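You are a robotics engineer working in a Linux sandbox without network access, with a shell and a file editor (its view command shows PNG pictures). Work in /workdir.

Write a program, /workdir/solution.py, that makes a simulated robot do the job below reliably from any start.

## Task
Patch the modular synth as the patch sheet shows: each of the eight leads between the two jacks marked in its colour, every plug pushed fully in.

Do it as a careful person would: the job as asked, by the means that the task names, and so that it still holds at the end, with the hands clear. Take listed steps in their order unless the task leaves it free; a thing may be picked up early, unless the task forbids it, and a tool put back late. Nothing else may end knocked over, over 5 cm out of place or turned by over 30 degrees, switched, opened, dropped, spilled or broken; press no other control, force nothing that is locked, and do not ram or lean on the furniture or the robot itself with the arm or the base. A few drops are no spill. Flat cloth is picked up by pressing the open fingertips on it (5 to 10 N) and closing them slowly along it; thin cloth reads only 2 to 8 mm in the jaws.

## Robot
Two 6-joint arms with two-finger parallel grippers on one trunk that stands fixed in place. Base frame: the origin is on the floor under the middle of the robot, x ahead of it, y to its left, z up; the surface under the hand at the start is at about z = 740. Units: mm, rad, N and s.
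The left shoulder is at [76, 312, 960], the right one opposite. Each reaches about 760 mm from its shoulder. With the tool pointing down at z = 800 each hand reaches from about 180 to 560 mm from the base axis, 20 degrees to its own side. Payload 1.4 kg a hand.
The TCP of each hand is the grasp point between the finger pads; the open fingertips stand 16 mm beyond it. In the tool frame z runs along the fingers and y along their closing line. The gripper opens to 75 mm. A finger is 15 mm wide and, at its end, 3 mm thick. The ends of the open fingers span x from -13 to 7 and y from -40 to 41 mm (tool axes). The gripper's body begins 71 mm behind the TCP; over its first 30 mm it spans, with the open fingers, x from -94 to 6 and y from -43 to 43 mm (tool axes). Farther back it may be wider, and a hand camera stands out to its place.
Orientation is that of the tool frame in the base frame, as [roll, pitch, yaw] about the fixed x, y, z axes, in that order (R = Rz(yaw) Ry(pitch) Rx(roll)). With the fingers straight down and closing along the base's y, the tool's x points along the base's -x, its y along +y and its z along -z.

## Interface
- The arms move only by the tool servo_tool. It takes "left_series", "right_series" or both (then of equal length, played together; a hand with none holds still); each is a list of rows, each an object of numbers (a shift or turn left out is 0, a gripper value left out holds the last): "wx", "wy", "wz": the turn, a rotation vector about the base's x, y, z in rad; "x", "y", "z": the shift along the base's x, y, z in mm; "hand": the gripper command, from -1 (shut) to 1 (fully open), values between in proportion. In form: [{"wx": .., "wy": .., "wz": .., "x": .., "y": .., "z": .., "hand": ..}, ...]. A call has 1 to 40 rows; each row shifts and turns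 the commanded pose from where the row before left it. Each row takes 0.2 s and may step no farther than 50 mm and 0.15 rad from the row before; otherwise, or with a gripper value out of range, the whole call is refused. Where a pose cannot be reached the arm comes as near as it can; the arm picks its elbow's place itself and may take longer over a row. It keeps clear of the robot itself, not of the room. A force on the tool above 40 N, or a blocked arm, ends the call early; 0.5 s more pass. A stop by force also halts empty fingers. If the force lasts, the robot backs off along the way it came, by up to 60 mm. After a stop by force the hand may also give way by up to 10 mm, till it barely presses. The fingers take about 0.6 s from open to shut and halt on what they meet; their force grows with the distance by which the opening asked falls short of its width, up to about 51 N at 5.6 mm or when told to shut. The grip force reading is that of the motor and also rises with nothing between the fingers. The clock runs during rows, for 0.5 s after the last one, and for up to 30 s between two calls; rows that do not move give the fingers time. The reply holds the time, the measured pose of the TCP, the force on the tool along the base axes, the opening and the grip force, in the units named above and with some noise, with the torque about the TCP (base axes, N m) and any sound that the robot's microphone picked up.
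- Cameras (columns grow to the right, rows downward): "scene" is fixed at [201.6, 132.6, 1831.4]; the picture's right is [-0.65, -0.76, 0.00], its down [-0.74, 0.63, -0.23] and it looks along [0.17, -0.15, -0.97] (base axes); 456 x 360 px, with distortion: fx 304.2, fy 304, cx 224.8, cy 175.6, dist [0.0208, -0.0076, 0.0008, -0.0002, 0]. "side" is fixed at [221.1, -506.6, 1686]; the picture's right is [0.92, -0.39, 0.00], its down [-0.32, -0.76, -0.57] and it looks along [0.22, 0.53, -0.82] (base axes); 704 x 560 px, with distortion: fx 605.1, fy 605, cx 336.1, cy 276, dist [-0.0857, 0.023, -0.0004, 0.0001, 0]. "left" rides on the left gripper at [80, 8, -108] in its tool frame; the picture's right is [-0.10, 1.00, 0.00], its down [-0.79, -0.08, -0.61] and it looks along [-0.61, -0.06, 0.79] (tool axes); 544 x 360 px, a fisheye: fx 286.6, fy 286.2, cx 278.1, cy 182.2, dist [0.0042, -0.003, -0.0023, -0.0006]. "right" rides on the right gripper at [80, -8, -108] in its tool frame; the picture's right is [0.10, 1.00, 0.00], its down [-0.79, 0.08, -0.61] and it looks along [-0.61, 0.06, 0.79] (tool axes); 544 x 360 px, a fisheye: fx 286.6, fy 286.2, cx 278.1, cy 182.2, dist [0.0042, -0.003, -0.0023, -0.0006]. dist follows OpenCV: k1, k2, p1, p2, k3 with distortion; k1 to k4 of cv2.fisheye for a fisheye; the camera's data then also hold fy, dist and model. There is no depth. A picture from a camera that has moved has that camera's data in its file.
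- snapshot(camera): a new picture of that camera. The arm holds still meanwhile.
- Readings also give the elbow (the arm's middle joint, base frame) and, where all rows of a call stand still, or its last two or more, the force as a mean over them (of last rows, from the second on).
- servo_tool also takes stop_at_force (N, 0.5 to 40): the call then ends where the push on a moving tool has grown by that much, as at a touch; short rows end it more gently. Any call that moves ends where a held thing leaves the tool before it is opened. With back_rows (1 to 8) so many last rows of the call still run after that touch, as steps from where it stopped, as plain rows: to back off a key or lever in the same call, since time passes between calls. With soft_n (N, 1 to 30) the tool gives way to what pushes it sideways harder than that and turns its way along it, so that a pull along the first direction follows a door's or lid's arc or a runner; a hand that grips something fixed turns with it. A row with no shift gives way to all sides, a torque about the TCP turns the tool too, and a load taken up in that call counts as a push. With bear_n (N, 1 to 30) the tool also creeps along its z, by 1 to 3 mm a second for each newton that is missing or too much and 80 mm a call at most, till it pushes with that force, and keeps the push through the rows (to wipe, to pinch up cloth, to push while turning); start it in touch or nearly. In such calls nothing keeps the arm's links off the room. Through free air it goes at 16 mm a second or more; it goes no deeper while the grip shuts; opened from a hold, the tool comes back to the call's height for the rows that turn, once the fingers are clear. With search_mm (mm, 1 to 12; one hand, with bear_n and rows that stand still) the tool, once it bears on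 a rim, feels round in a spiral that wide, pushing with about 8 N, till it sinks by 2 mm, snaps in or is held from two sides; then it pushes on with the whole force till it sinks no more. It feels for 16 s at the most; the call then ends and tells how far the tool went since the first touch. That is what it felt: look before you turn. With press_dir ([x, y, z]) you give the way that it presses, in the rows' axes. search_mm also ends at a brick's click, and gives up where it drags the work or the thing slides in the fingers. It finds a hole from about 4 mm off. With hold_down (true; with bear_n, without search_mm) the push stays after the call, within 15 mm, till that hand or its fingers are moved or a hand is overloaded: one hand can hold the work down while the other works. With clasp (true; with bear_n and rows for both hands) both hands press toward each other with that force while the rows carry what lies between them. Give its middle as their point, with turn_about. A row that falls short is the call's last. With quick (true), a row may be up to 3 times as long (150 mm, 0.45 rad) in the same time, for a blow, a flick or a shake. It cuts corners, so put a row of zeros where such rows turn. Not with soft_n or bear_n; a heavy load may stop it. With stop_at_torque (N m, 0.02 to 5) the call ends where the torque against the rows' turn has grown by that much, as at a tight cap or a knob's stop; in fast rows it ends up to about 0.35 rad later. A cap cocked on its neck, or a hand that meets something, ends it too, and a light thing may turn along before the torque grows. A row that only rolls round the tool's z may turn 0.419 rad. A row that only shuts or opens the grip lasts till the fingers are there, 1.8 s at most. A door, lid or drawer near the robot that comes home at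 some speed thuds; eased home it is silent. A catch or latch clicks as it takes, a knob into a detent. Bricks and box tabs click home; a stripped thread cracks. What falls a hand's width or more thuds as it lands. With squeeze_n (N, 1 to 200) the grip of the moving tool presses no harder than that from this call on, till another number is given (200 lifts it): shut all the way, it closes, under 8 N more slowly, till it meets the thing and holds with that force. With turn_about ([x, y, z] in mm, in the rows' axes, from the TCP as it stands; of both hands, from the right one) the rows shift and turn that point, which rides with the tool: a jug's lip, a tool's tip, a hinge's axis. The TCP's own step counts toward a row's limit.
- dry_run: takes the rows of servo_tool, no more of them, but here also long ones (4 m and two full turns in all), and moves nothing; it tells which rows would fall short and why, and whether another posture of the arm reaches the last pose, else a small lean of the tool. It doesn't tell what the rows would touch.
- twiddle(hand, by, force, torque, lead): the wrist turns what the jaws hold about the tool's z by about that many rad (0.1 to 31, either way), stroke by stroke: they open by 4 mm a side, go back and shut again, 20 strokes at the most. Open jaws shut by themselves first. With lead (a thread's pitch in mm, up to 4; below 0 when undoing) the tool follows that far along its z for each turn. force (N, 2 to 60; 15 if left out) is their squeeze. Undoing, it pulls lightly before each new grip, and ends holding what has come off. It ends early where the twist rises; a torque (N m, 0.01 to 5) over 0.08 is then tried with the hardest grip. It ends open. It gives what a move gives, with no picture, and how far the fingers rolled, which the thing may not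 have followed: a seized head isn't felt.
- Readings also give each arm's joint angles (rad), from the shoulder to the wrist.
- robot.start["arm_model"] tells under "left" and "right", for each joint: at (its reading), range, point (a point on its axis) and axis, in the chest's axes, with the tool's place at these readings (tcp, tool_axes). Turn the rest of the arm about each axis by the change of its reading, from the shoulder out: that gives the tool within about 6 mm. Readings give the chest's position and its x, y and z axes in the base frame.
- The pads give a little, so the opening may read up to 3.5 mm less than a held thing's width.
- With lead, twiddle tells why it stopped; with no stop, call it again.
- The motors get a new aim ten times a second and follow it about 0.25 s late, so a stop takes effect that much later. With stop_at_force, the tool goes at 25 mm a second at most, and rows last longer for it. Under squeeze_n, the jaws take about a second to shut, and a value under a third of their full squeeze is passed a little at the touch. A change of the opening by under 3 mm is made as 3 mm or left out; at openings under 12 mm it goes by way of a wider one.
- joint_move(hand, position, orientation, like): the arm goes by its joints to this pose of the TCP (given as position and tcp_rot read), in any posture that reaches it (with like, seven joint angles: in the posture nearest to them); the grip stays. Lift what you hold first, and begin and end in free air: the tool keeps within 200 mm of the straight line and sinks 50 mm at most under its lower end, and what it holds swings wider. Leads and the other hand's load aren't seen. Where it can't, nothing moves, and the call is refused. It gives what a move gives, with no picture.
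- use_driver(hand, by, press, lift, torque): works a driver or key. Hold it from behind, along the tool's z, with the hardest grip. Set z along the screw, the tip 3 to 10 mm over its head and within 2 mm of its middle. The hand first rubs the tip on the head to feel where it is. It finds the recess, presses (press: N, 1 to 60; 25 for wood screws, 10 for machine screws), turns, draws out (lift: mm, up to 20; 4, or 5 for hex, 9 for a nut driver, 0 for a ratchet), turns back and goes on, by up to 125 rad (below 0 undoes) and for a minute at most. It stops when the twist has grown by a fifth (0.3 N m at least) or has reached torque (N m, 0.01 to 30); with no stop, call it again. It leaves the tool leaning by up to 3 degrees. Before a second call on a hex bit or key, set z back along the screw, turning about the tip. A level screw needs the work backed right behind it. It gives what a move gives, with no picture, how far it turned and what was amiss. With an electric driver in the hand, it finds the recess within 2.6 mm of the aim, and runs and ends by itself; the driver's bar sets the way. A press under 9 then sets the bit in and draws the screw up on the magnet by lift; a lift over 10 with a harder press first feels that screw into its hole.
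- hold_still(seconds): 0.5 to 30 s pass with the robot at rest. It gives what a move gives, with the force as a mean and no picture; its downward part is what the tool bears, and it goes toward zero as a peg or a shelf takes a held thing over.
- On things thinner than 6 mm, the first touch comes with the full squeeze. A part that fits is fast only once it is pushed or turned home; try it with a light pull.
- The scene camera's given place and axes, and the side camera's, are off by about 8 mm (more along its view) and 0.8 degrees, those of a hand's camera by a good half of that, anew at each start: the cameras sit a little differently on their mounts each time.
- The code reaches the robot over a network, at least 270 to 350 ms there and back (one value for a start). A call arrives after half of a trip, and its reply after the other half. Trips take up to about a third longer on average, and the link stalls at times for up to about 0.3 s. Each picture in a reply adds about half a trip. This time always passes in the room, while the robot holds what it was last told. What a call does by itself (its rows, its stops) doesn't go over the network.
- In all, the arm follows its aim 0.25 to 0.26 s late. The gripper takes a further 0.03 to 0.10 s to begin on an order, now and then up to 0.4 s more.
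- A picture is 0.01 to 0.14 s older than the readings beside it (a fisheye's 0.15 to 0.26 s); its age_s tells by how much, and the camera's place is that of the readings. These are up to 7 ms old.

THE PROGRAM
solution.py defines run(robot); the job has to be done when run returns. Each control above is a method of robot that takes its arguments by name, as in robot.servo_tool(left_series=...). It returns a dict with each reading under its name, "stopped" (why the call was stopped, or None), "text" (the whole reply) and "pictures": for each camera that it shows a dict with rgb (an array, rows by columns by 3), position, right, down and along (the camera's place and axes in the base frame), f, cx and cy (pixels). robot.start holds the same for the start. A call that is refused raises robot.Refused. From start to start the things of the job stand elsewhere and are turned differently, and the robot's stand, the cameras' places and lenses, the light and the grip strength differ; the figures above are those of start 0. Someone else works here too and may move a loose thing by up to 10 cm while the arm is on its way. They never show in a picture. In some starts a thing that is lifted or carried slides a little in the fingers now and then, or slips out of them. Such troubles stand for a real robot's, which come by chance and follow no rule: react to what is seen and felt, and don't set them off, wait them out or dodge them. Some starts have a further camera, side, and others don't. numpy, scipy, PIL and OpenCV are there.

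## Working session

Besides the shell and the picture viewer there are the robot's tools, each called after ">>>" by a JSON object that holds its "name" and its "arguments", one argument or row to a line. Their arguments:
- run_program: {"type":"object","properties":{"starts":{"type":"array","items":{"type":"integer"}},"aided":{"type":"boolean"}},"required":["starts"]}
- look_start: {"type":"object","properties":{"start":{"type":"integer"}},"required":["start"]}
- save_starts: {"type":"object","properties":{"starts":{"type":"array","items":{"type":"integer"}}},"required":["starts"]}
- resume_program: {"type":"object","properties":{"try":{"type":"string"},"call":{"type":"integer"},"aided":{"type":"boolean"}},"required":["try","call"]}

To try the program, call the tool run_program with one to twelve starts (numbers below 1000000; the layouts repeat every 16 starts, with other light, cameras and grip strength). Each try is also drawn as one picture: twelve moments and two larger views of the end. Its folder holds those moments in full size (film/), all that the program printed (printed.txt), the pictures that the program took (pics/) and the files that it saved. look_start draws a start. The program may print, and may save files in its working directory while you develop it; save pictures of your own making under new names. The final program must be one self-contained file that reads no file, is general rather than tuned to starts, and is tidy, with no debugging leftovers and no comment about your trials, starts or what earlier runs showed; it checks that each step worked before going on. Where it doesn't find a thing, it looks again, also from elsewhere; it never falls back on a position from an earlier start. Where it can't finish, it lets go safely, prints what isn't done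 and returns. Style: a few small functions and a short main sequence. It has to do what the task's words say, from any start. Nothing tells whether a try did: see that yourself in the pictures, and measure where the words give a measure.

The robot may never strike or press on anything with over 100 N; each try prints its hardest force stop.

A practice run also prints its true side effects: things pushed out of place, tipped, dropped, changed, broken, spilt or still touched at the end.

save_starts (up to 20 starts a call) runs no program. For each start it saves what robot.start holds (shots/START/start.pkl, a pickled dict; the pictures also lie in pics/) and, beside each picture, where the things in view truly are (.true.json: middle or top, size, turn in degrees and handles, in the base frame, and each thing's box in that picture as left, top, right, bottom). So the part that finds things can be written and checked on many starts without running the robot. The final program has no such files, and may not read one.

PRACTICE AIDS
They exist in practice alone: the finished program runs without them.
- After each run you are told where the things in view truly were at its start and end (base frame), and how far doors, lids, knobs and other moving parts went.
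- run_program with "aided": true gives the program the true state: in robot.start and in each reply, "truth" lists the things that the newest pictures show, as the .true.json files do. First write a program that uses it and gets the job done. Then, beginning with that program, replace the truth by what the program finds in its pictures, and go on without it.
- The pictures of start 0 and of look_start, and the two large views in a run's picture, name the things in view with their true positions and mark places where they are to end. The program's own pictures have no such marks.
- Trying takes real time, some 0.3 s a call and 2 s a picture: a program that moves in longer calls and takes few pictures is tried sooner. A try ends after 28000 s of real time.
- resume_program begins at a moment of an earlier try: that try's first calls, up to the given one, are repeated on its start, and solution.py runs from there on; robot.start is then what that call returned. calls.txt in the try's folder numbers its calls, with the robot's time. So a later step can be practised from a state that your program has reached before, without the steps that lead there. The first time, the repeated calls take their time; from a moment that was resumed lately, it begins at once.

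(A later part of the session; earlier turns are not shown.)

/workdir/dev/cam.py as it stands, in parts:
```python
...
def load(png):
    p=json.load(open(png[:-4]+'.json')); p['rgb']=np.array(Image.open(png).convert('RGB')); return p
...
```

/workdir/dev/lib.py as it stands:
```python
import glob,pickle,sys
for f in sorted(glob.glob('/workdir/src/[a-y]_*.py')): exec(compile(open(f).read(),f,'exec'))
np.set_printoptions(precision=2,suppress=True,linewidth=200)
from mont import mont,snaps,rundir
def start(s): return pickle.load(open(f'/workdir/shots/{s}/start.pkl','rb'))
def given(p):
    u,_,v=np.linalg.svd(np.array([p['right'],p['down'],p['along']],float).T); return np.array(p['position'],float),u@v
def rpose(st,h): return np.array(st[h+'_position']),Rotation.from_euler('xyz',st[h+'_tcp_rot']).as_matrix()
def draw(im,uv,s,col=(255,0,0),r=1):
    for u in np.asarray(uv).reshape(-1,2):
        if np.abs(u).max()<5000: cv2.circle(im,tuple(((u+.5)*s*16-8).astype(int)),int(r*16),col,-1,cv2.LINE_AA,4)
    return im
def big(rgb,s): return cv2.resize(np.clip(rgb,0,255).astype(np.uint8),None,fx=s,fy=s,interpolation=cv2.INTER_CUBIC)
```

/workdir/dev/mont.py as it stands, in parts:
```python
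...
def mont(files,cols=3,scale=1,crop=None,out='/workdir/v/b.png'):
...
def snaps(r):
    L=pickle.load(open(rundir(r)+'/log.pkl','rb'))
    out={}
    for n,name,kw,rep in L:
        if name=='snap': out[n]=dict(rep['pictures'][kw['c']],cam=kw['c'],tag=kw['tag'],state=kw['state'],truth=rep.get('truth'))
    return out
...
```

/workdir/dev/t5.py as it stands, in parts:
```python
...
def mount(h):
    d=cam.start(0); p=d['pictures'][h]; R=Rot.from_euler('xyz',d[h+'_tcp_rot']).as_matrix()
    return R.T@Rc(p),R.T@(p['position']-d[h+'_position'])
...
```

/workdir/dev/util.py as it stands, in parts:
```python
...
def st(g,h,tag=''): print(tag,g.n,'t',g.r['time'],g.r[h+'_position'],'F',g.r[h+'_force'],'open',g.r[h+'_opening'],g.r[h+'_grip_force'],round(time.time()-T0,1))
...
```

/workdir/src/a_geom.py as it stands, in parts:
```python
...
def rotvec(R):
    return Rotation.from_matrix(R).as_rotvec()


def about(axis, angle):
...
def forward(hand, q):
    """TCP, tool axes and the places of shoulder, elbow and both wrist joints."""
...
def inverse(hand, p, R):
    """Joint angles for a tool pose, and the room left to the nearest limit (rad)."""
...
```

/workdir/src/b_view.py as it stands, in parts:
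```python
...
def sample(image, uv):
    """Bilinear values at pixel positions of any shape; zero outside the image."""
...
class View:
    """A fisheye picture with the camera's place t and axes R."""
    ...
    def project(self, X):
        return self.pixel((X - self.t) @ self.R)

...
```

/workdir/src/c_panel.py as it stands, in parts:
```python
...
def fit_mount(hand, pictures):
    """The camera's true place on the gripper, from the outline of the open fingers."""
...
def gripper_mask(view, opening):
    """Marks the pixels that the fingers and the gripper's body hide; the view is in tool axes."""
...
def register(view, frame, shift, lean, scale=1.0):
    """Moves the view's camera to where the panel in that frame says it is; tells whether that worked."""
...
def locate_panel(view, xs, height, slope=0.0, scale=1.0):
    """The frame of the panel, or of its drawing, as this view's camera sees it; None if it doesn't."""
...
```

View /workdir/v/b.png

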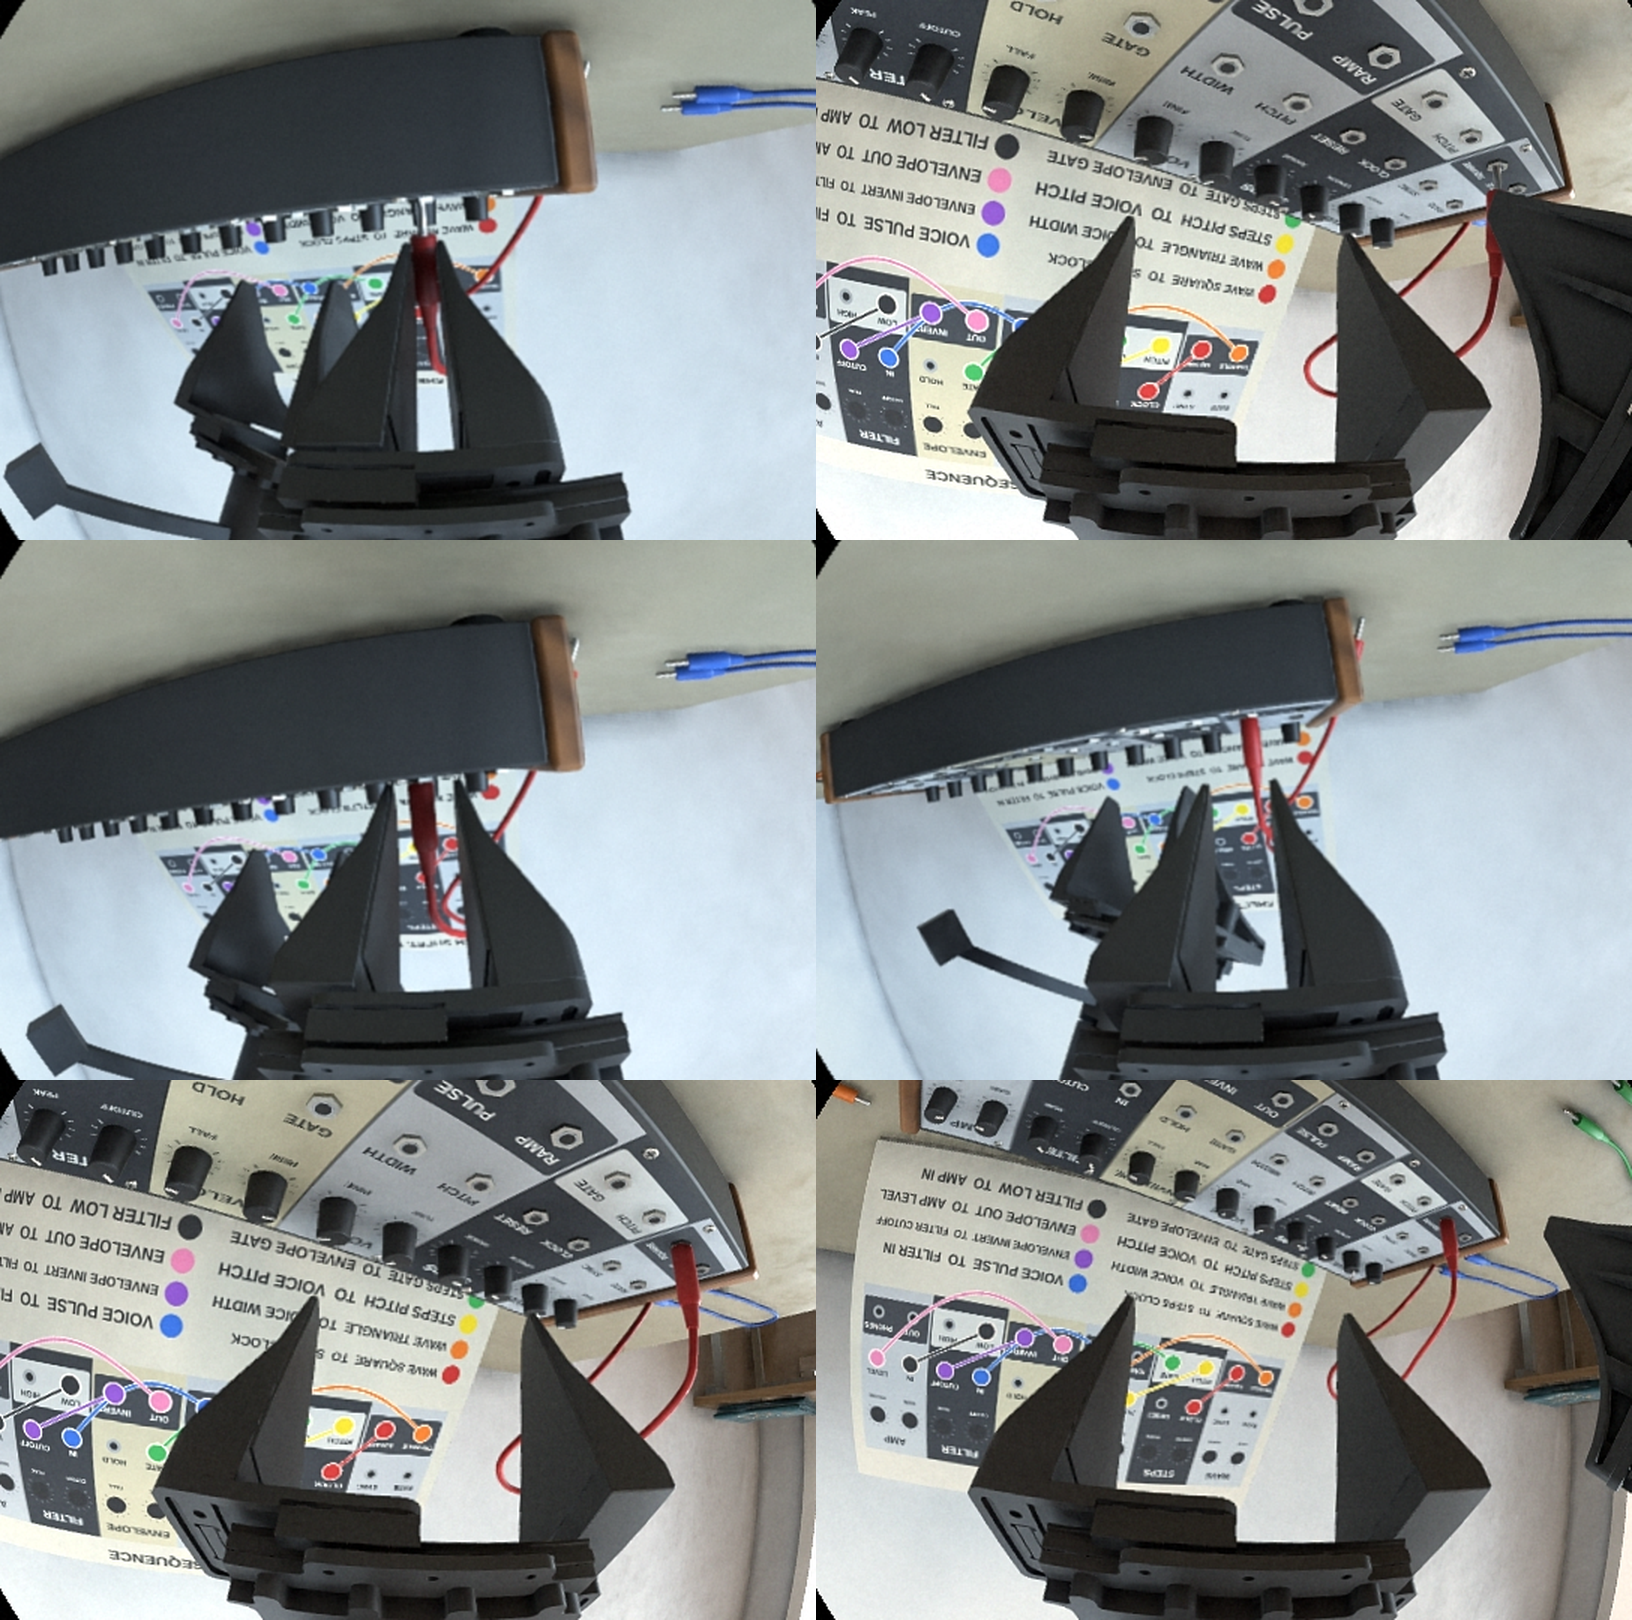

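```bash
cd /workdir; for r in 009 010 011 012 013 014; do echo == $r; cut -c1-220 runs/${r}_start0/printed.txt | head -32; done; cat dev/t12.py dev/t13.py | head -50; python - <<'E'
import json
print(json.dumps(json.load(open('/workdir/shots/3/pics/000_scene.true.json')))[:2500])
E
```

```text
== 009
-3 -1.5 0 tip [-3.4 -2.3 -1.6] rot [ 0.  -0.1 -0.2] F [0.9, 0.4, -1.0]    [([524.0, 123.0, 817.0], 2, 174.0)]
-3 -1.5 9 tip [ 0.2 -3.2 -4.7] rot [-0.4 -1.1  0. ] F [-2.1, 0.4, 3.9]    [([527.0, 122.0, 815.0], 2, 174.0)]
-4.5 -1.5 0 tip [-3.9 -2.6 -0.6] rot [-0.1 -0.3 -0.1] F [1.9, -1.2, -2.0]    [([523.0, 123.0, 818.0], 3, 174.0)]
-4.5 -1.5 9 tip [-1.7 -1.8 -3.5] rot [-0.1 -1.1  0.5] F [-5.1, 1.9, 6.1]    [([525.0, 123.0, 816.0], 8, 173.0)]
-6 -1.5 0 tip [-3.9 -0.9 -0.2] rot [ 0.2 -0.5  0.5] F [1.4, -0.5, -1.5]    [([523.0, 124.0, 818.0], 8, 173.0)]
-6 -1.5 9 tip [-3.9 -1.7 -5.6] rot [-0.  -0.9  0.3] F [-3.8, 0.1, 4.1]    [([523.0, 124.0, 814.0], 8, 172.0)]
-1.5 -1.5 0 tip [-0.8 -1.8  2.1] rot [-0.1 -0.7  0.3] F [-3.0, 0.1, 1.1]    [([525.0, 122.0, 821.0], 8, 172.0)]
-1.5 -1.5 9 tip [ 1.1 -1.3 -4.4] rot [-0.1 -1.1  0.6] F [-4.2, 0.8, 6.6]    [([527.0, 123.0, 816.0], 14, 167.0)]
0 -1.5 0 tip [ 1.2 -1.6  1. ] rot [-0.  -0.6  0.5] F [-1.3, -0.7, 0.0]    [([527.0, 122.0, 820.0], 15, 167.0)]
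0 -1.5 9 tip [ 1.5 -1.6 -5.4] rot [-0.  -0.8  0.6] F [-3.7, 2.0, 6.1]    [([527.0, 123.0, 815.0], 18, 166.0)]
1.5 -1.5 0 tip [ 2.1 -2.   0.9] rot [-0.1 -0.6  0.4] F [-0.6, 0.0, -0.8]    [([527.0, 122.0, 820.0], 18, 166.0)]
1.5 -1.5 9 tip [ 1.9 -0.8 -6.5] rot [ 0.1 -0.5  0.5] F [-6.4, 2.1, 7.5]    [([527.0, 123.0, 814.0], 20, 166.0)]
== 010
 1 t 26.6 [458.2, 127.4, 867.4] F [1.9, -0.3, -2.1] open 8.3 50.8 29.8
[[-0.495  0.155  0.855]
 [ 0.085  0.988 -0.129]
 [-0.865  0.009 -0.502]]
 4 t 30.8 [420.5, 191.8, 796.2] F [-0.3, -0.3, 1.0] open 8.3 50.4 37.0
    [([431.0, 189.0, 789.0], 17, 166.0), ([543.0, 190.0, 760.0], 30, -141.0)]
  stopped: stopped in row 12 (left hand): the force on the tool changed by as much as was asked; the commanded pose now lies on the row's line, as far along as the tool got
touch 8 t 40.0 [422.3, 189.8, 768.6] F [1.6, -0.5, -1.1] open 8.3 50.8 51.2
    [([433.0, 187.0, 762.0], 19, 166.0), ([543.0, 190.0, 760.0], 29, -168.0)]
T [425.232 189.014 736.917]
soft 11 t 42.6 [422.6, 189.1, 767.9] F [-1.7, 0.8, 4.8] open 8.5 17.4 54.9
    [([434.0, 187.0, 762.0], 19, 166.0), ([543.0, 190.0, 760.0], 29, -168.0)]
arc 13 t 44.4 [419.4, 190.0, 768.2] F [2.4, -0.6, -0.5] open 8.5 17.3 57.4
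    [([430.0, 188.0, 762.0], 19, 166.0), ([544.0, 190.0, 760.0], 29, -168.0)]
arc 16 t 46.8 [414.9, 191.5, 768.4] F [1.1, -0.3, -0.2] open 8.5 17.6 60.9
    [([426.0, 190.0, 762.0], 19, 166.0), ([547.0, 188.0, 760.0], 29, -170.0)]
arc 19 t 49.2 [411.6, 193.3, 768.2] F [-0.7, 0.2, 1.2] open 8.5 17.4 65.3
    [([422.0, 191.0, 762.0], 19, 166.0), ([548.0, 188.0, 760.0], 29, -170.0)]
arc 22 t 51.5 [409.3, 193.4, 767.8] F [2.3, -0.4, 0.1] open 8.5 17.2 68.8
    [([420.0, 191.0, 762.0], 19, 166.0), ([548.0, 188.0, 760.0], 29, -170.0)]
hard 25 t 54.0 [409.2, 193.4, 767.8] F [1.3, 0.2, 0.0] open 8.3 50.6 72.0
    [([420.0, 191.0, 762.0], 19, 166.0), ([548.0, 188.0, 760.0], 29, -170.0)]
up 27 t 55.8 [404.9, 194.7, 785.2] F [1.0, 0.1, -1.7] open 8.3 50.6 75.1
    [([416.0, 193.0, 779.0], 20, 166.0), ([548.0, 188.0, 760.0], 29, -171.0)]
== 011
 1 t 44.5 [422.7, 189.1, 767.9] F [-0.8, 1.4, 4.2] open 8.5 17.4 27.8
press 2 t 45.8 [425.4, 188.6, 766.2] F [-2.4, 0.2, 6.2] open 8.5 17.5 29.3
    [([436.0, 186.0, 761.0], 26, 167.0), ([543.0, 190.0, 760.0], 29, -168.0)]
arc 4 t 47.6 [422.8, 189.5, 766.4] F [1.8, -0.6, 0.7] open 8.5 17.3 31.7
    [([434.0, 187.0, 761.0], 25, 167.0), ([544.0, 190.0, 760.0], 29, -168.0)]
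arc 6 t 49.7 [416.3, 191.5, 766.5] F [1.9, -0.4, -0.5] open 8.5 17.4 34.6
    [([427.0, 189.0, 761.0], 25, 167.0), ([545.0, 189.0, 760.0], 29, -170.0)]
press 8 t 51.5 [416.1, 192.0, 766.5] F [0.8, 0.7, 1.4] open 8.7 10.2 36.6
    [([427.0, 189.0, 761.0], 25, 167.0), ([545.0, 189.0, 760.0], 29, -170.0)]
arc 10 t 53.3 [410.7, 193.0, 766.4] F [1.8, 0.0, 0.1] open 8.7 10.6 39.1
    [([422.0, 191.0, 761.0], 25, 167.0), ([547.0, 188.0, 760.0], 29, -171.0)]
arc 12 t 55.1 [405.1, 194.6, 766.6] F [1.1, -0.1, -0.3] open 8.7 10.9 42.3
    [([416.0, 193.0, 761.0], 25, 167.0), ([548.0, 188.0, 760.0], 29, -171.0)]
press 14 t 56.9 [406.9, 193.8, 764.4] F [-0.6, 0.8, 5.1] open 8.7 10.6 44.9
    [([418.0, 192.0, 760.0], 31, 167.0), ([548.0, 188.0, 760.0], 29, -171.0)]
arc 16 t 58.6 [402.1, 195.8, 764.8] F [1.6, -0.7, 0.8] open 8.7 11.0 47.5
    [([413.0, 194.0, 760.0], 31, 167.0), ([548.0, 188.0, 760.0], 29, -171.0)]
arc 18 t 60.4 [396.3, 197.1, 764.9] F [1.1, -0.1, 0.7] open 8.7 10.8 50.8
    [([408.0, 196.0, 760.0], 31, 167.0), ([550.0, 187.0, 760.0], 29, -169.0)]
press 20 t 62.2 [395.7, 197.7, 764.4] F [2.3, -0.3, 1.9] open 9.0 6.4 53.5
    [([407.0, 196.0, 760.0], 31, 167.0), ([550.0, 187.0, 760.0], 29, -169.0)]
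arc 22 t 64.0 [390.3, 198.9, 764.8] F [1.6, -1.1, 0.5] open 9.0 6.3 56.6
    [([402.0, 197.0, 760.0], 30, 167.0), ([551.0, 186.0, 760.0], 29, -167.0)]
arc 24 t 65.8 [384.4, 200.4, 764.9] F [2.8, -0.7, -0.1] open 9.0 6.0 60.4
    [([396.0, 199.0, 760.0], 30, 167.0), ([552.0, 186.0, 760.0], 29, -164.0)]
hard 26 t 67.8 [383.8, 200.6, 764.9] F [0.5, -0.1, -1.0] open 8.3 50.9 63.6
    [([395.0, 199.0, 760.0], 31, 167.0), ([552.0, 185.0, 760.0], 29, -164.0)]
up 28 t 69.6 [376.2, 203.7, 777.4] F [0.8, -0.5, -1.9] open 8.3 52.0 66.6
    [([386.0, 201.0, 772.0], 33, 167.0), ([552.0, 185.0, 760.0], 29, -163.0)]
== 012
 1 t 59.0 [511.3, 124.9, 816.2] F [-2.5, 2.0, 4.5] open 8.3 50.9 39.1
    [([523.0, 124.0, 814.0], 8, 172.0), ([549.0, 185.0, 762.0], 30, -168.0)]
3 tip [-0.3  0.4 -0.5] rot [ 0.  -0.2 -0. ] F [-0.9, -0.1, 3.4] []    [([523.0, 124.0, 814.0], 7, 172.0), ([549.0, 185.0, 762.0], 30, -169.0)]
6 tip [-1.4 -0.3 -2.3] rot [ 0.1  0.  -0.1] F [0.8, 0.0, 6.3] []    [([523.0, 124.0, 813.0], 7, 172.0), ([550.0, 185.0, 762.0], 30, -169.0)]
9 tip [-1.9  0.5 -3.9] rot [ 0.3  0.4 -0.1] F [-1.4, 0.3, 7.9] []    [([522.0, 124.0, 812.0], 7, 171.0), ([550.0, 185.0, 762.0], 30, -170.0)]
12 tip [-4.6  1.5 -7.2] rot [ 0.6  1.3 -0.4] F [3.5, -1.3, 6.1] []    [([521.0, 124.0, 810.0], 3, 168.0), ([552.0, 185.0, 761.0], 28, -173.0)]
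15 tip [ -7.    1.9 -10. ] rot [ 0.7  1.6 -0.4] F [4.3, -1.2, 7.9] []    [([520.0, 124.0, 809.0], 2, 167.0), ([553.0, 185.0, 761.0], 27, -173.0)]
18 tip [ -8.7   3.2 -12.7] rot [ 0.8  2.2 -0.4] F [2.6, 0.2, 11.1] []    [([520.0, 124.0, 808.0], 2, 167.0), ([553.0, 185.0, 761.0], 27, -173.0)]
21 tip [-10.7   3.4 -14.7] rot [ 1.2  2.7 -0.4] F [4.6, -1.0, 12.1] []    [([520.0, 124.0, 807.0], 2, 167.0), ([553.0, 185.0, 761.0], 27, -173.0)]
24 tip [-11.7   3.6 -16.6] rot [ 1.3  3.2 -0.7] F [3.5, 0.1, 15.1] []    [([520.0, 124.0, 806.0], 2, 167.0), ([553.0, 185.0, 761.0], 27, -174.0)]
== 013
 1 t 79.9 [501.0, 128.1, 799.9] F [3.9, -0.4, 15.3] open 8.5 50.9 32.3
: [-0.1, -0.34, -0.01]
left_opening: 8.5
left_grip_force: 50.9
left_joint angles: [0.454, 0.583, 0.0, 2.234, -0.654, 1.852, 0.164]
left_elbow: [207.9, 227.2, 1180.0]
right_position: [573.6, 34.8, 837.3]
right_tcp_rot: [3.14, 0.661, -2.702]
right_force: [0.7, -0.2, 0.6]
right_mean force: [0.22, 0.2, 0.15]
right_moment: [-0.01, 0.03, 0.01]
right_opening: 75.0
right_grip_force: 0.0
right_joint angles: [0.595, 1.066, 0.0, 0.878, 0.541, 1.663, 0.122]
right_elbow: [267.9, -159.0, 1087.8]
chest position: [-0.1, -0.1, 960.1]
chest axes: [[1.0, 0.0, 0.0002], [0.0, 1.0, 0.0001], [-0.0002, -0.0001, 1.0]]
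1 tip [-0.9  0.1 -3. ] rot [ 0.   0.1 -0.1] F [6.8, -2.6, 15.2] [] ['heard: snap']    [([520.0, 124.0, 803.0], 2, 166.0), ([553.0, 185.0, 761.0], 27, -174.0)]
2 tip [-2.6  0.2 -7.6] rot [ 0.3  0.6 -0.1] F [4.6, -0.9, 19.9] [] []    [([520.0, 124.0, 803.0], 2, 167.0), ([554.0, 185.0, 761.0], 27, -174.0)]
3 tip [-2.6  2.4 -9.7] rot [0.6 0.8 0.2] F [1.2, -0.8, 24.9] [] []    [([520.0, 124.0, 803.0], 2, 167.0), ([554.0, 185.0, 761.0], 27, -174.0)]
4 tip [ -2.6   2.4 -11. ] rot [0.7 0.9 0.2] F [-4.3, 1.2, 30.0] [] []    [([520.0, 124.0, 803.0], 2, 166.0), ([554.0, 185.0, 761.0], 27, -175.0)]
5 tip [ 8.4 -1.3  3.6] rot [-0.8 -2.5  0.9] F [-2.6, 0.7, 6.1] [] []    [([520.0, 124.0, 803.0], 2, 166.0), ([554.0, 185.0, 761.0], 27, -175.0)]
6 tip [ 6.6 -2.5  3. ] rot [-0.9 -2.5  0.5] F [0.9, 0.4, 5.7] [] []    [([520.0, 124.0, 803.0], 1, 166.0), ([554.0, 185.0, 761.0], 27, -175.0)]
7 tip [ 4.6 -2.1  2.2] rot [-1.1 -2.   0.2] F [5.3, -1.4, 2.3] [] []    [([520.0, 124.0, 803.0], 1, 165.0), ([554.0, 185.0, 761.0], 27, -175.0)]
== 014
 1 t 83.6 [500.1, 128.0, 796.7] F [6.8, -1.4, 16.3] open 8.5 50.9 7.7
relaxed 2 t 85.1 [506.8, 125.9, 806.2] F [6.6, -2.3, -6.5] open 8.5 51.0 9.7
    [([520.0, 124.0, 803.0], 2, 166.0), ([553.0, 185.0, 761.0], 27, -174.0)]
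open 4 t 86.9 [503.8, 128.6, 803.7] F [0.4, -0.3, -0.1] open 20.5 0.1 12.1
    [([520.0, 124.0, 803.0], 1, 166.0), ([553.0, 185.0, 761.0], 27, -174.0)]
    [([520.0, 124.0, 803.0], 1, 166.0), ([553.0, 185.0, 761.0], 27, -174.0)]
    [([520.0, 124.0, 803.0], 1, 166.0), ([553.0, 185.0, 761.0], 27, -174.0)]
[{'name': 'red synth lead', 'centre': [581.0, 139.0, 856.0], 'corners': [[623.0, 115.0, 881.0], [624.0, 139.0, 896.0], [559.0, 176.0, 782.0], [519.0, 124.0, 827.0]], 'top_z': 896.0}]
from lib import *
H=np.zeros((600,900,3),np.uint8)+40; H2=H.copy()
for s in range(16):
    ps=[start(s)['pictures'][h] for h in SIDE]
    if 1<=s<=8: S=snaps(f'15:{s}'); ps+=[S[n] for n in(2,4,10,13,15,21)]
    for i,p in enumerate(ps):
        rgb=cv2.GaussianBlur(p['rgb'].astype(np.float32),(0,0),.7)
        v=View(p,*given(p)); uv=np.stack(np.meshgrid(np.arange(544),np.arange(360)),-1); X=v.at_height(uv,745)
        m=(X[...,0]>330)&(X[...,0]<680)&(np.abs(X[...,1])<330)&(v.ray(uv)[...,2]<-.2)&(uv[...,1]<220)
        c=rgb[m]; tb=np.median(c[c.mean(1)>90],0)
        if i==0: print(s,tb,tb/tb.mean())
        c=c[::2]
        l=np.log(c+12); a=l[:,0]-l[:,1]; b=(l[:,0]+l[:,1])/2-l[:,2]
        H[np.clip(400-b*200,0,599).astype(int),np.clip(350+a*250,0,899).astype(int)]=c
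        hsv=cv2.cvtColor(c[None]/255,cv2.COLOR_RGB2HSV)[0]
        H2[np.clip(599-hsv[:,1]*599,0,599).astype(int),(((hsv[:,0]+60)%360)*2.49).astype(int)]=c
mont([H,H2],2,1)
from lib import *
for s in (1,4):
    S=snaps(f'16:{s}'); st=start(s); h='left'; ns=list(S); mount=fit_mount(h,[st['pictures'][h],S[ns[0]]])
    def mk(p):
        v=View(p,*mount); v.clear=gripper_mask(v,p['state'][h+'_opening']); P,Q=rpose(p['state'],h); v.t,v.R=P+Q@v.t,Q@v.R; return v
    v=mk(S[ns[0]]); synth=search_synth(v); register(v,synth,10,.05)
    P,Q=rpose(S[ns[0]]['state'],h); Rt=v.R@mount[1].T; off=inverse(h,v.t-Rt@mount[0],Rt)[0]-inverse(h,P,Q)[0]
    E=[]; tip=np.array([20.3,0,24.5])
    for n in ns[1:]:
        v=mk(S[n]); P,Q=rpose(S[n]['state'],h); q=inverse(h,P,Q)[0]; p1,R1,_=forward(h,q+off); v.t,v.R=p1+R1@mount[0],R1@mount[1]
        ok=register(v,synth,*((6,.02) if not E else (1.5,.01))); Rt=v.R@mount[1].T; pt=v.t-Rt@mount[0]; off=inverse(h,pt,Rt)[0]-q
        p=S[n]; tg,Rg=given(p)
        E.append(np.r_[pt+Rt@tip-P-Q@tip,np.degrees(off),v.met,Q.T@(tg-P),p['age_s']])
    E=np.array(E); E[:,:9]-=E[:,:9].mean(0); print(E[::2]); print(E.std(0))
{"time_s": 0.0, "things": [{"name": "red synth lead", "centre": [546.0, 420.0, 743.0], "corners": [[558.0, 343.0, 747.0], [570.0, 477.0, 742.0], [538.0, 480.0, 742.0], [518.0, 345.0, 745.0]], "top_z": 747.0, "box": [35, 279, 128, 345]}, {"name": "red patch plug", "centre": [515.0, 321.0, 745.0], "size": [10.0, 10.0, 46.0], "yaw": 173.0, "tilt": 90, "foot_top_z": [740.0, 750.0], "box": [126, 272, 148, 289]}, {"name": "red patch plug", "centre": [556.0, 320.0, 745.0], "size": [10.0, 10.0, 46.0], "yaw": -49.0, "tilt": 87, "foot_top_z": [739.0, 752.0], "box": [104, 266, 126, 281]}, {"name": "orange synth lead", "centre": [602.0, -328.0, 742.0],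 "corners": [[587.0, -392.0, 742.0], [618.0, -387.0, 742.0], [625.0, -252.0, 745.0], [585.0, -252.0, 745.0]], "top_z": 745.0, "box": [225, 145, 253, 158]}, {"name": "orange patch plug", "centre": [587.0, -228.0, 745.0], "size": [10.0, 10.0, 46.0], "yaw": 177.0, "tilt": 90, "foot_top_z": [740.0, 750.0]}, {"name": "orange patch plug", "centre": [626.0, -228.0, 745.0], "size": [10.0, 10.0, 46.0], "yaw": 177.0, "tilt": 90, "foot_top_z": [740.0, 750.0]}, {"name": "yellow synth lead", "centre": [391.0, -196.0, 742.0], "corners": [[396.0, -259.0, 742.0], [423.0, -124.0, 745.0], [384.0, -117.0, 745.0], [368.0, -257.0, 742.0]], "top_z": 745.0, "box": [281, 169, 320, 190]}, {"name": "yellow patch plug", "centre": [388.0, -93.0, 745.0], "size": [10.0, 10.0, 46.0], "yaw": 179.0, "tilt": 90, "foot_top_z": [740.0, 750.0], "box": [288, 188, 299, 197]}, {"name": "yellow patch plug", "centre": [427.0, -100.0, 745.0], "size": [10.0, 10.0, 46.0], "yaw": -145.0, "tilt": 90, "foot_top_z": [740.0, 750.0], "box": [270, 185, 282, 193]}, {"name": "green synth lead", "centre": [371.0, 277.0, 742.0], "corners": [[377.0, 198.0, 745.0], [393.0, 335.0, 742.0], [367.0, 341.0, 742.0], [338.0, 205.0, 745.0]], "top_z": 745.0, "box": [207, 257, 274, 312]}, {"name": "green patch plug", "centre": [334.0, 182.0, 745.0], "size": [10.0, 10.0, 46.0], "yaw": -21.0, "tilt": 90, "foot_top_z": [740.0, 750.0], "box": [272, 252, 287, 266]}, {"name": "green patch plug", "centre": [373.0, 174.0, 745.0], "size": [10.0, 10.0, 46.0], "yaw": 178.0, "tilt": 90, "foot_top_z": [740.0, 750.0], "box": [250, 245, 265, 259]}, {"name": "blue synth lead", "centre": [595.0, 388.0, 744.0], "corners": [[583.0, 311.0, 745.0], [623.0, 313.0, 745.0], [606.0, 452.0, 747.0], [572.0, 448.0, 746.0]], "top_z": 748.0, "box": [27, 262, 105, 321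]}, {"name": "blue patch plug", "centre": [585.0, 2
```

```bash
cd /workdir; df -h . | tail -1; du -sh runs; ls runs/015_start3 runs/015_start3/pics | head -40; cat runs/015_start3/calls.txt | head; cat runs/015_start3/pics/002_left.json; cat dev/t14.py dev/t15.py; free -g | head -2
```

```text
/dev/vda        252G  1.9G   80G   3% /
381M	runs
runs/015_start3:
calls.txt
film
film.png
log.pkl
pics
printed.txt
solution.py

runs/015_start3/pics:
000_left.json
000_left.png
000_right.json
000_right.png
000_scene.json
000_scene.png
000_side.json
000_side.png
002_left.json
002_left.png
004_left.json
004_left.png
007_left.json
007_left.png
009_left.json
009_left.png
012_left.json
012_left.png
016_right.json
016_right.png
018_right.json
018_right.png
021_right.json
021_right.png
023_right.json
023_right.png
025_right.json
025_right.png
1 1.5 s servo_tool
2 1.8 s snapshot
3 3.6 s servo_tool
4 4.0 s snapshot
5 6.3 s servo_tool
6 6.6 s snapshot
7 8.8 s servo_tool
8 9.2 s snapshot
9 11.6 s servo_tool
10 11.9 s snapshot
{"position": [286.1, 338.8, 1026.8], "right": [0.0895, 0.9959, 0.0162], "down": [0.6999, -0.0745, 0.7103], "along": [0.7086, -0.0523, -0.7037], "f": 286.6, "cx": 278.1, "cy": 182.2, "fy": 286.2, "dist": [0.0042, -0.003, -0.0023, -0.0006], "model": "fisheye", "age_s": 0.225}from lib import *
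s=6; S=snaps(f'15:{s}'); st=start(s); mount={h:fit_mount(h,[st['pictures'][h],S[n]]) for h,n in(('left',2),('right',13))}
def mk(p):
    h=p['cam']; v=View(p,*mount[h]); v.clear=gripper_mask(v,p['state'][h+'_opening']); P,Q=rpose(p['state'],h); v.t,v.R=P+Q@v.t,Q@v.R; return v
synth=(np.array([547.6,-50.6,790]),about(2,0.)); V={}
for n in(4,6,8,15,17):
    V[n]=mk(S[n]); print(n,register(V[n],synth,10,.04),V[n].met)
# plane search by photo-consistency
def plane(x): 
    A=about(2,x[1])@about(1,-x[2]); return np.array([x[0],-50,740]),A
u,w=np.meshgrid(np.arange(10,230,4.),np.arange(-200,200,4.),indexing='ij')
def rect(v,x,u=u,w=w,im=None):
    o,A=plane(x); uv=v.project(o+u[...,None]*A[:,0]+w[...,None]*A[:,1]); return sample(cv2.GaussianBlur(v.grey,(0,0),1.5) if im is None else im,uv),sample(v.clear,uv)>.99
def sc(x):
    r=[rect(V[n],x) for n in(4,8,15)]; return sum(correlation(r[i][0].ravel(),r[j][0].ravel(),(r[i][1]&r[j][1]).ravel()) for i,j in((0,1),(0,2),(1,2)))
x0=np.array([700,0,1.1]); b,val=maximise(lambda X:np.array([sc(x0+x) for x in X]),[30,.12,.15],7,100); x=x0+b; print(x,np.degrees(x[1:]),val)
u2,w2=np.meshgrid(np.arange(290,-20,-.4),np.arange(220,-220,-.4),indexing='ij')
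out=[]
for n in(8,15):
    im=np.clip(rect(V[n],x,u2,w2,V[n].rgb)[0]*1.3,0,255).astype(np.uint8)
    for k in range(0,300,20): cv2.putText(im,str(k),(0,int((290-k)/.4)+4),0,.4,(255,0,0)); im[max(0,int((290-k)/.4)),30:40]=(255,0,0)
    for k in range(-200,201,20): cv2.putText(im,str(k),(int((220-k)/.4)-10,12),0,.35,(255,0,0)); im[15:25,int((220-k)/.4)]=(255,0,0)
    out.append(im)
mont(out[:1],1,1.3)
from lib import *
import time
for s in range(1,9):
    S=snaps(f'15:{s}'); st=start(s); mount={h:fit_mount(h,[st['pictures'][h],S[n]]) for h,n in(('left',2),('right',13))}
    def mk(p):
        h=p['cam']; v=View(p,*mount[h]); v.clear=gripper_mask(v,p['state'][h+'_opening']); P,Q=rpose(p['state'],h); v.t,v.R=P+Q@v.t,Q@v.R; return v
    for n in(6,17):
        t=time.time(); v=mk(S[n]); f=locate_panel(v,np.arange(440,680,7.),PANEL); print(s,n,f and (f[0],np.degrees(rotvec(f[1]))),v.met,round(time.time()-t,1))
    for n in(4,8,15,19):
        t=time.time(); v=mk(S[n]); f=locate_panel(v,np.arange(700,960,10.),907,SHEET_SLOPE,SHEET_SCALE); pa=f and read_sheet(v,f)
        print('  ',n,f and (f[0],np.degrees(Rotation.from_matrix(f[1]).as_euler('xyz'))),v.met,round(time.time()-t,1),pa and ' '.join(c[:3]+''.join('FB'[r]+str(k) for r,k in j) for c,j in pa.items()))
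               total        used        free      shared  buff/cache   available
Mem:               3           0           3           0           0           3
```

```bash
cd /workdir/dev; cat > t16.py <<'E'
from lib import *
from scipy.optimize import least_squares
OUT={}
for s in range(1,9):
    S=snaps(f'15:{s}'); st=start(s); mount={h:fit_mount(h,[st['pictures'][h],S[n]]) for h,n in(('left',2),('right',13))}
    def mk(p,off=np.zeros(6)):
        h=p['cam']; v=View(p,*mount[h]); v.clear=gripper_mask(v,p['state'][h+'_opening']); v.q=inverse(h,*rpose(p['state'],h))[0]; v.h=h
        P,Q,_=forward(h,v.q+off); v.t,v.R=P+Q@v.t,Q@v.R; return v
    fr=[locate_panel(mk(S[n]),np.arange(440,680,7.),PANEL) for n in(6,17)]
    x0=np.r_[np.mean([f[0] for f in fr],0)[:2],np.mean([rotvec(f[1])[2] for f in fr])]
    frame=(np.r_[x0[:2],PANEL],about(2,x0[2])); V={}
    for n in (2,4,6,10,13,15,17,21):
        v=mk(S[n]); ok=register(v,frame,14,.06)
        if ok: V[n]=v
    def solve(ns):
        def res(x):
            r=[x[3:]/np.radians([.7,.7,.7,2.5,2.5,2.5]*2)]; A=about(2,x[2]); o=np.r_[x[:2],PANEL]
            for n in ns:
                v=V[n]; P,Q,_=forward(v.h,v.q+(x[3:9] if v.h=='left' else x[9:])); t,R=P+Q@mount[v.h][0],Q@mount[v.h][1]; B=R@v.R.T
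                r+=[(t+B@(frame[0]-v.t)-o)/2,rotvec(B@frame[1]@A.T)/.007]
            return np.concatenate(r)
        f=least_squares(res,np.r_[x0,np.zeros(12)],x_scale='jac'); return f.x,f.fun
    for ns in([6,17],[n for n in V if V[n].met>120]):
        x,r=solve(ns); print(s,ns,x[:2],np.degrees(x[2:]).round(1),'rms',np.sqrt((r[12:]**2).mean()).round(2))
    print('   mean',x0[:2],np.degrees(x0[2]),{n:int(V[n].met) for n in V})
    frame=(np.r_[x[:2],PANEL],about(2,x[2])); W={}
    for n in (2,4,6,10,13,15,17,21):
        v=mk(S[n],x[3:9] if n<12 else x[9:]); t0,R0=v.t,v.R; ok=register(v,frame,5,.02); W[n]=v; v.truth=S[n]['truth']
        print('      ',n,ok,v.t-t0,np.degrees(rotvec(v.R@R0.T)))
    OUT[s]=(frame,{n:(dict(S[n]),v.t,v.R,v.clear,v.met) for n,v in W.items()})
pickle.dump(OUT,open('V15.pkl','wb'))
E
python t16.py 2>&1 | awk '!/^       /{print} /^       /&&c++<16{print}'
```

```text
1 [6, 17] [538.29 -55.18] [-5.1 -0.8  0.4  0.1  4.4  1.3  2.   0.6 -0.7 -0.1  0.  -0.4 -4.4] rms 0.45
1 [2, 6, 10, 13, 15, 17, 21] [536.78 -47.78] [-5.7 -2.1  0.8 -0.4  4.6  0.2  0.2  1.2 -0.5 -0.3 -0.1  0.  -3. ] rms 0.75
   mean [545.11 -70.8 ] -9.044984003438996 {2: 186, 4: 105, 6: 228, 10: 169, 13: 205, 15: 146, 17: 200, 21: 154}
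       2 True [3.45 2.41 0.54] [-0.33  0.11 -0.2 ]
       4 True [0.67 3.82 1.17] [-0.28  0.18 -0.02]
       6 True [-1.22  0.84  2.32] [ 0.46 -0.01 -0.05]
       10 True [ 3.99  1.37 -1.51] [-0.01  0.24 -0.3 ]
       13 True [ 2.59 -3.18  0.4 ] [ 0.02 -0.02  0.22]
       15 True [-0.27 -2.56  1.2 ] [ 0.21 -0.15 -0.06]
       17 True [-3.08  2.71 -0.47] [-0.27 -0.08  0.26]
       21 True [-1.   -0.1  -1.24] [-0.33 -0.1   0.19]
2 [6, 17] [560.69  -1.7 ] [-5.   0.  -0.5 -0.3 -2.4  0.6  0.7 -0.5 -0.2 -0.3 -0.3  0.7  3. ] rms 0.18
2 [2, 4, 6, 10, 13, 17, 21] [561.09  -4.6 ] [-4.3  0.2 -0.3 -0.6 -2.2  1.   1.7 -1.4 -0.1 -0.7 -0.2 -0.2  1.8] rms 0.71
   mean [544.89   3.57] -3.71611291356095 {2: 198, 4: 127, 6: 230, 10: 172, 13: 200, 15: 111, 17: 233, 21: 180}
       2 True [4.14 3.38 0.79] [ 0.04  0.04 -0.23]
       4 True [1.06 2.75 1.61] [-0.14  0.16  0.1 ]
       6 True [-1.86 -2.28 -0.18] [ 0.08 -0.1  -0.18]
       10 True [-1.04  0.77  1.92] [ 0.21  0.39 -0.3 ]
       13 True [ 4.01 -2.45  1.72] [0.18 0.08 0.22]
       15 True [ 1.2  -2.39  0.85] [ 0.24 -0.05  0.08]
       17 True [-0.78  1.    0.37] [-0.32  0.02  0.17]
       21 True [ 1.26 -2.67  0.81] [-0.21  0.15  0.21]
3 [6, 17] [542.9   35.25] [-5.4 -0.3 -0.3 -0.2  0.1 -1.1  0.7 -0.2 -0.3 -0.   2.   1.1 -1. ] rms 0.13
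3 [2, 4, 6, 10, 13, 17, 21] [542.17  32.75] [-3.9 -0.2 -0.1 -0.5  0.2 -0.6  2.5 -1.2  0.  -0.4  2.  -0.1 -3. ] rms 0.7
   mean [546.95  43.34] -5.867118070848138 {2: 204, 4: 153, 6: 233, 10: 175, 13: 205, 15: 102, 17: 234, 21: 176}
4 [6, 17] [584.95  96.73] [-7.8  0.  -0.7 -0.2 -3.  -2.  -1.8 -1.1  0.  -0.1  2.7  0.8  2.8] rms 0.45
4 [2, 4, 6, 10, 13, 17, 21] [581.59  90.38] [-6.2  0.8 -0.6 -0.5 -2.9 -1.1  0.7 -2.7  0.4 -0.6  2.8 -0.6  0.1] rms 0.86
   mean [573.88 118.47] -4.551296766026476 {2: 180, 4: 204, 6: 238, 10: 128, 13: 168, 15: 76, 17: 227, 21: 196}
5 [6, 17] [547.53  15.13] [ 1.7  0.   0.  -0.2  0.4  1.7  0.8  0.6 -0.4 -0.2  0.1  2.  -1.9] rms 0.25
5 [2, 6, 10, 13, 17, 21] [544.98  13.98] [ 1.8  0.1 -0.  -0.2  0.7  1.6  1.1  0.3 -0.4 -0.   0.2  1.5 -2.3] rms 0.58
   mean [544.56  13.32] 0.2883387457174325 {2: 195, 4: 116, 6: 229, 10: 169, 13: 180, 15: 97, 17: 234, 21: 161}
6 [6, 17] [546.03 -49.55] [-2.  -0.5 -0.4 -0.1 -0.1  0.2 -1.2 -0.5 -0.3 -0.1  0.6 -1.5 -0.2] rms 0.23
6 [2, 6, 10, 13, 15, 17, 21] [545.31 -47.15] [-0.7 -0.8  0.  -0.4 -0.   0.  -0.2 -1.2 -0.1 -0.6  0.7 -2.7 -1.6] rms 0.82
   mean [545.69 -52.89] -1.8579989064561577 {2: 169, 4: 91, 6: 232, 10: 173, 13: 196, 15: 160, 17: 230, 21: 165}
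7 [6, 17] [516.7  -16.72] [ 0.2 -0.1 -0.  -0.1  2.3  0.8 -2.4  0.4 -0.4 -0.1  1.1  0.8 -4.8] rms 0.21
7 [2, 6, 10, 13, 17, 21] [515.01 -16.35] [ 0.2 -0.5  0.  -0.2  2.6  0.2 -2.6  0.3 -0.5  0.1  1.   0.6 -4.8] rms 0.54
   mean [527.42 -19.81] -1.1488522185363617 {2: 198, 4: 105, 6: 230, 10: 174, 13: 196, 15: 110, 17: 215, 21: 165}
8 [6, 17] [553.07 -36.95] [-3.2 -0.7  0.2 -0.   3.1  1.4  1.3  0.5 -0.8 -0.3 -2.7 -1.3 -3.5] rms 0.4
8 [2, 6, 10, 13, 15, 17, 21] [549.75 -28.66] [-5.4 -2.4  0.7 -0.7  3.4 -0.3 -2.3  1.7 -0.7 -0.4 -3.   0.2 -0.2] rms 0.9
   mean [549.25 -57.31] -6.574983678371834 {2: 187, 4: 110, 6: 226, 10: 144, 13: 210, 15: 126, 17: 215, 21: 172}
```

```bash
cd /workdir/dev; cat > t17.py <<'E'
from lib import *
D=pickle.load(open('V15.pkl','rb'))
# rectified top views of leads, and chroma of plugs
ims=[]
for s in (1,3,4,8):
    frame,W=D[s]; row=[]
    for n,sg in((2,1),(13,-1)):
        p,t,R,clear,met=W[n]; v=View(p,t,R); x,y=np.meshgrid(np.arange(760,260,-1.),np.arange(520,0,-1.) if sg>0 else np.arange(0,-520,-1.),indexing='ij')
        im=sample(v.rgb,v.project(np.stack([x,y,0*x+745],-1))).astype(np.uint8)
        for th in p['truth']:
            if 'plug' in th['name']: cv2.circle(im,(int(y[0,0]-th['centre'][1]),int(760-th['centre'][0])),2,(255,255,255),-1)
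        row.append(im)
    ims.append(np.hstack(row))
mont(ims,2,.85)
E
python t17.py
```

```text
(no output)
```

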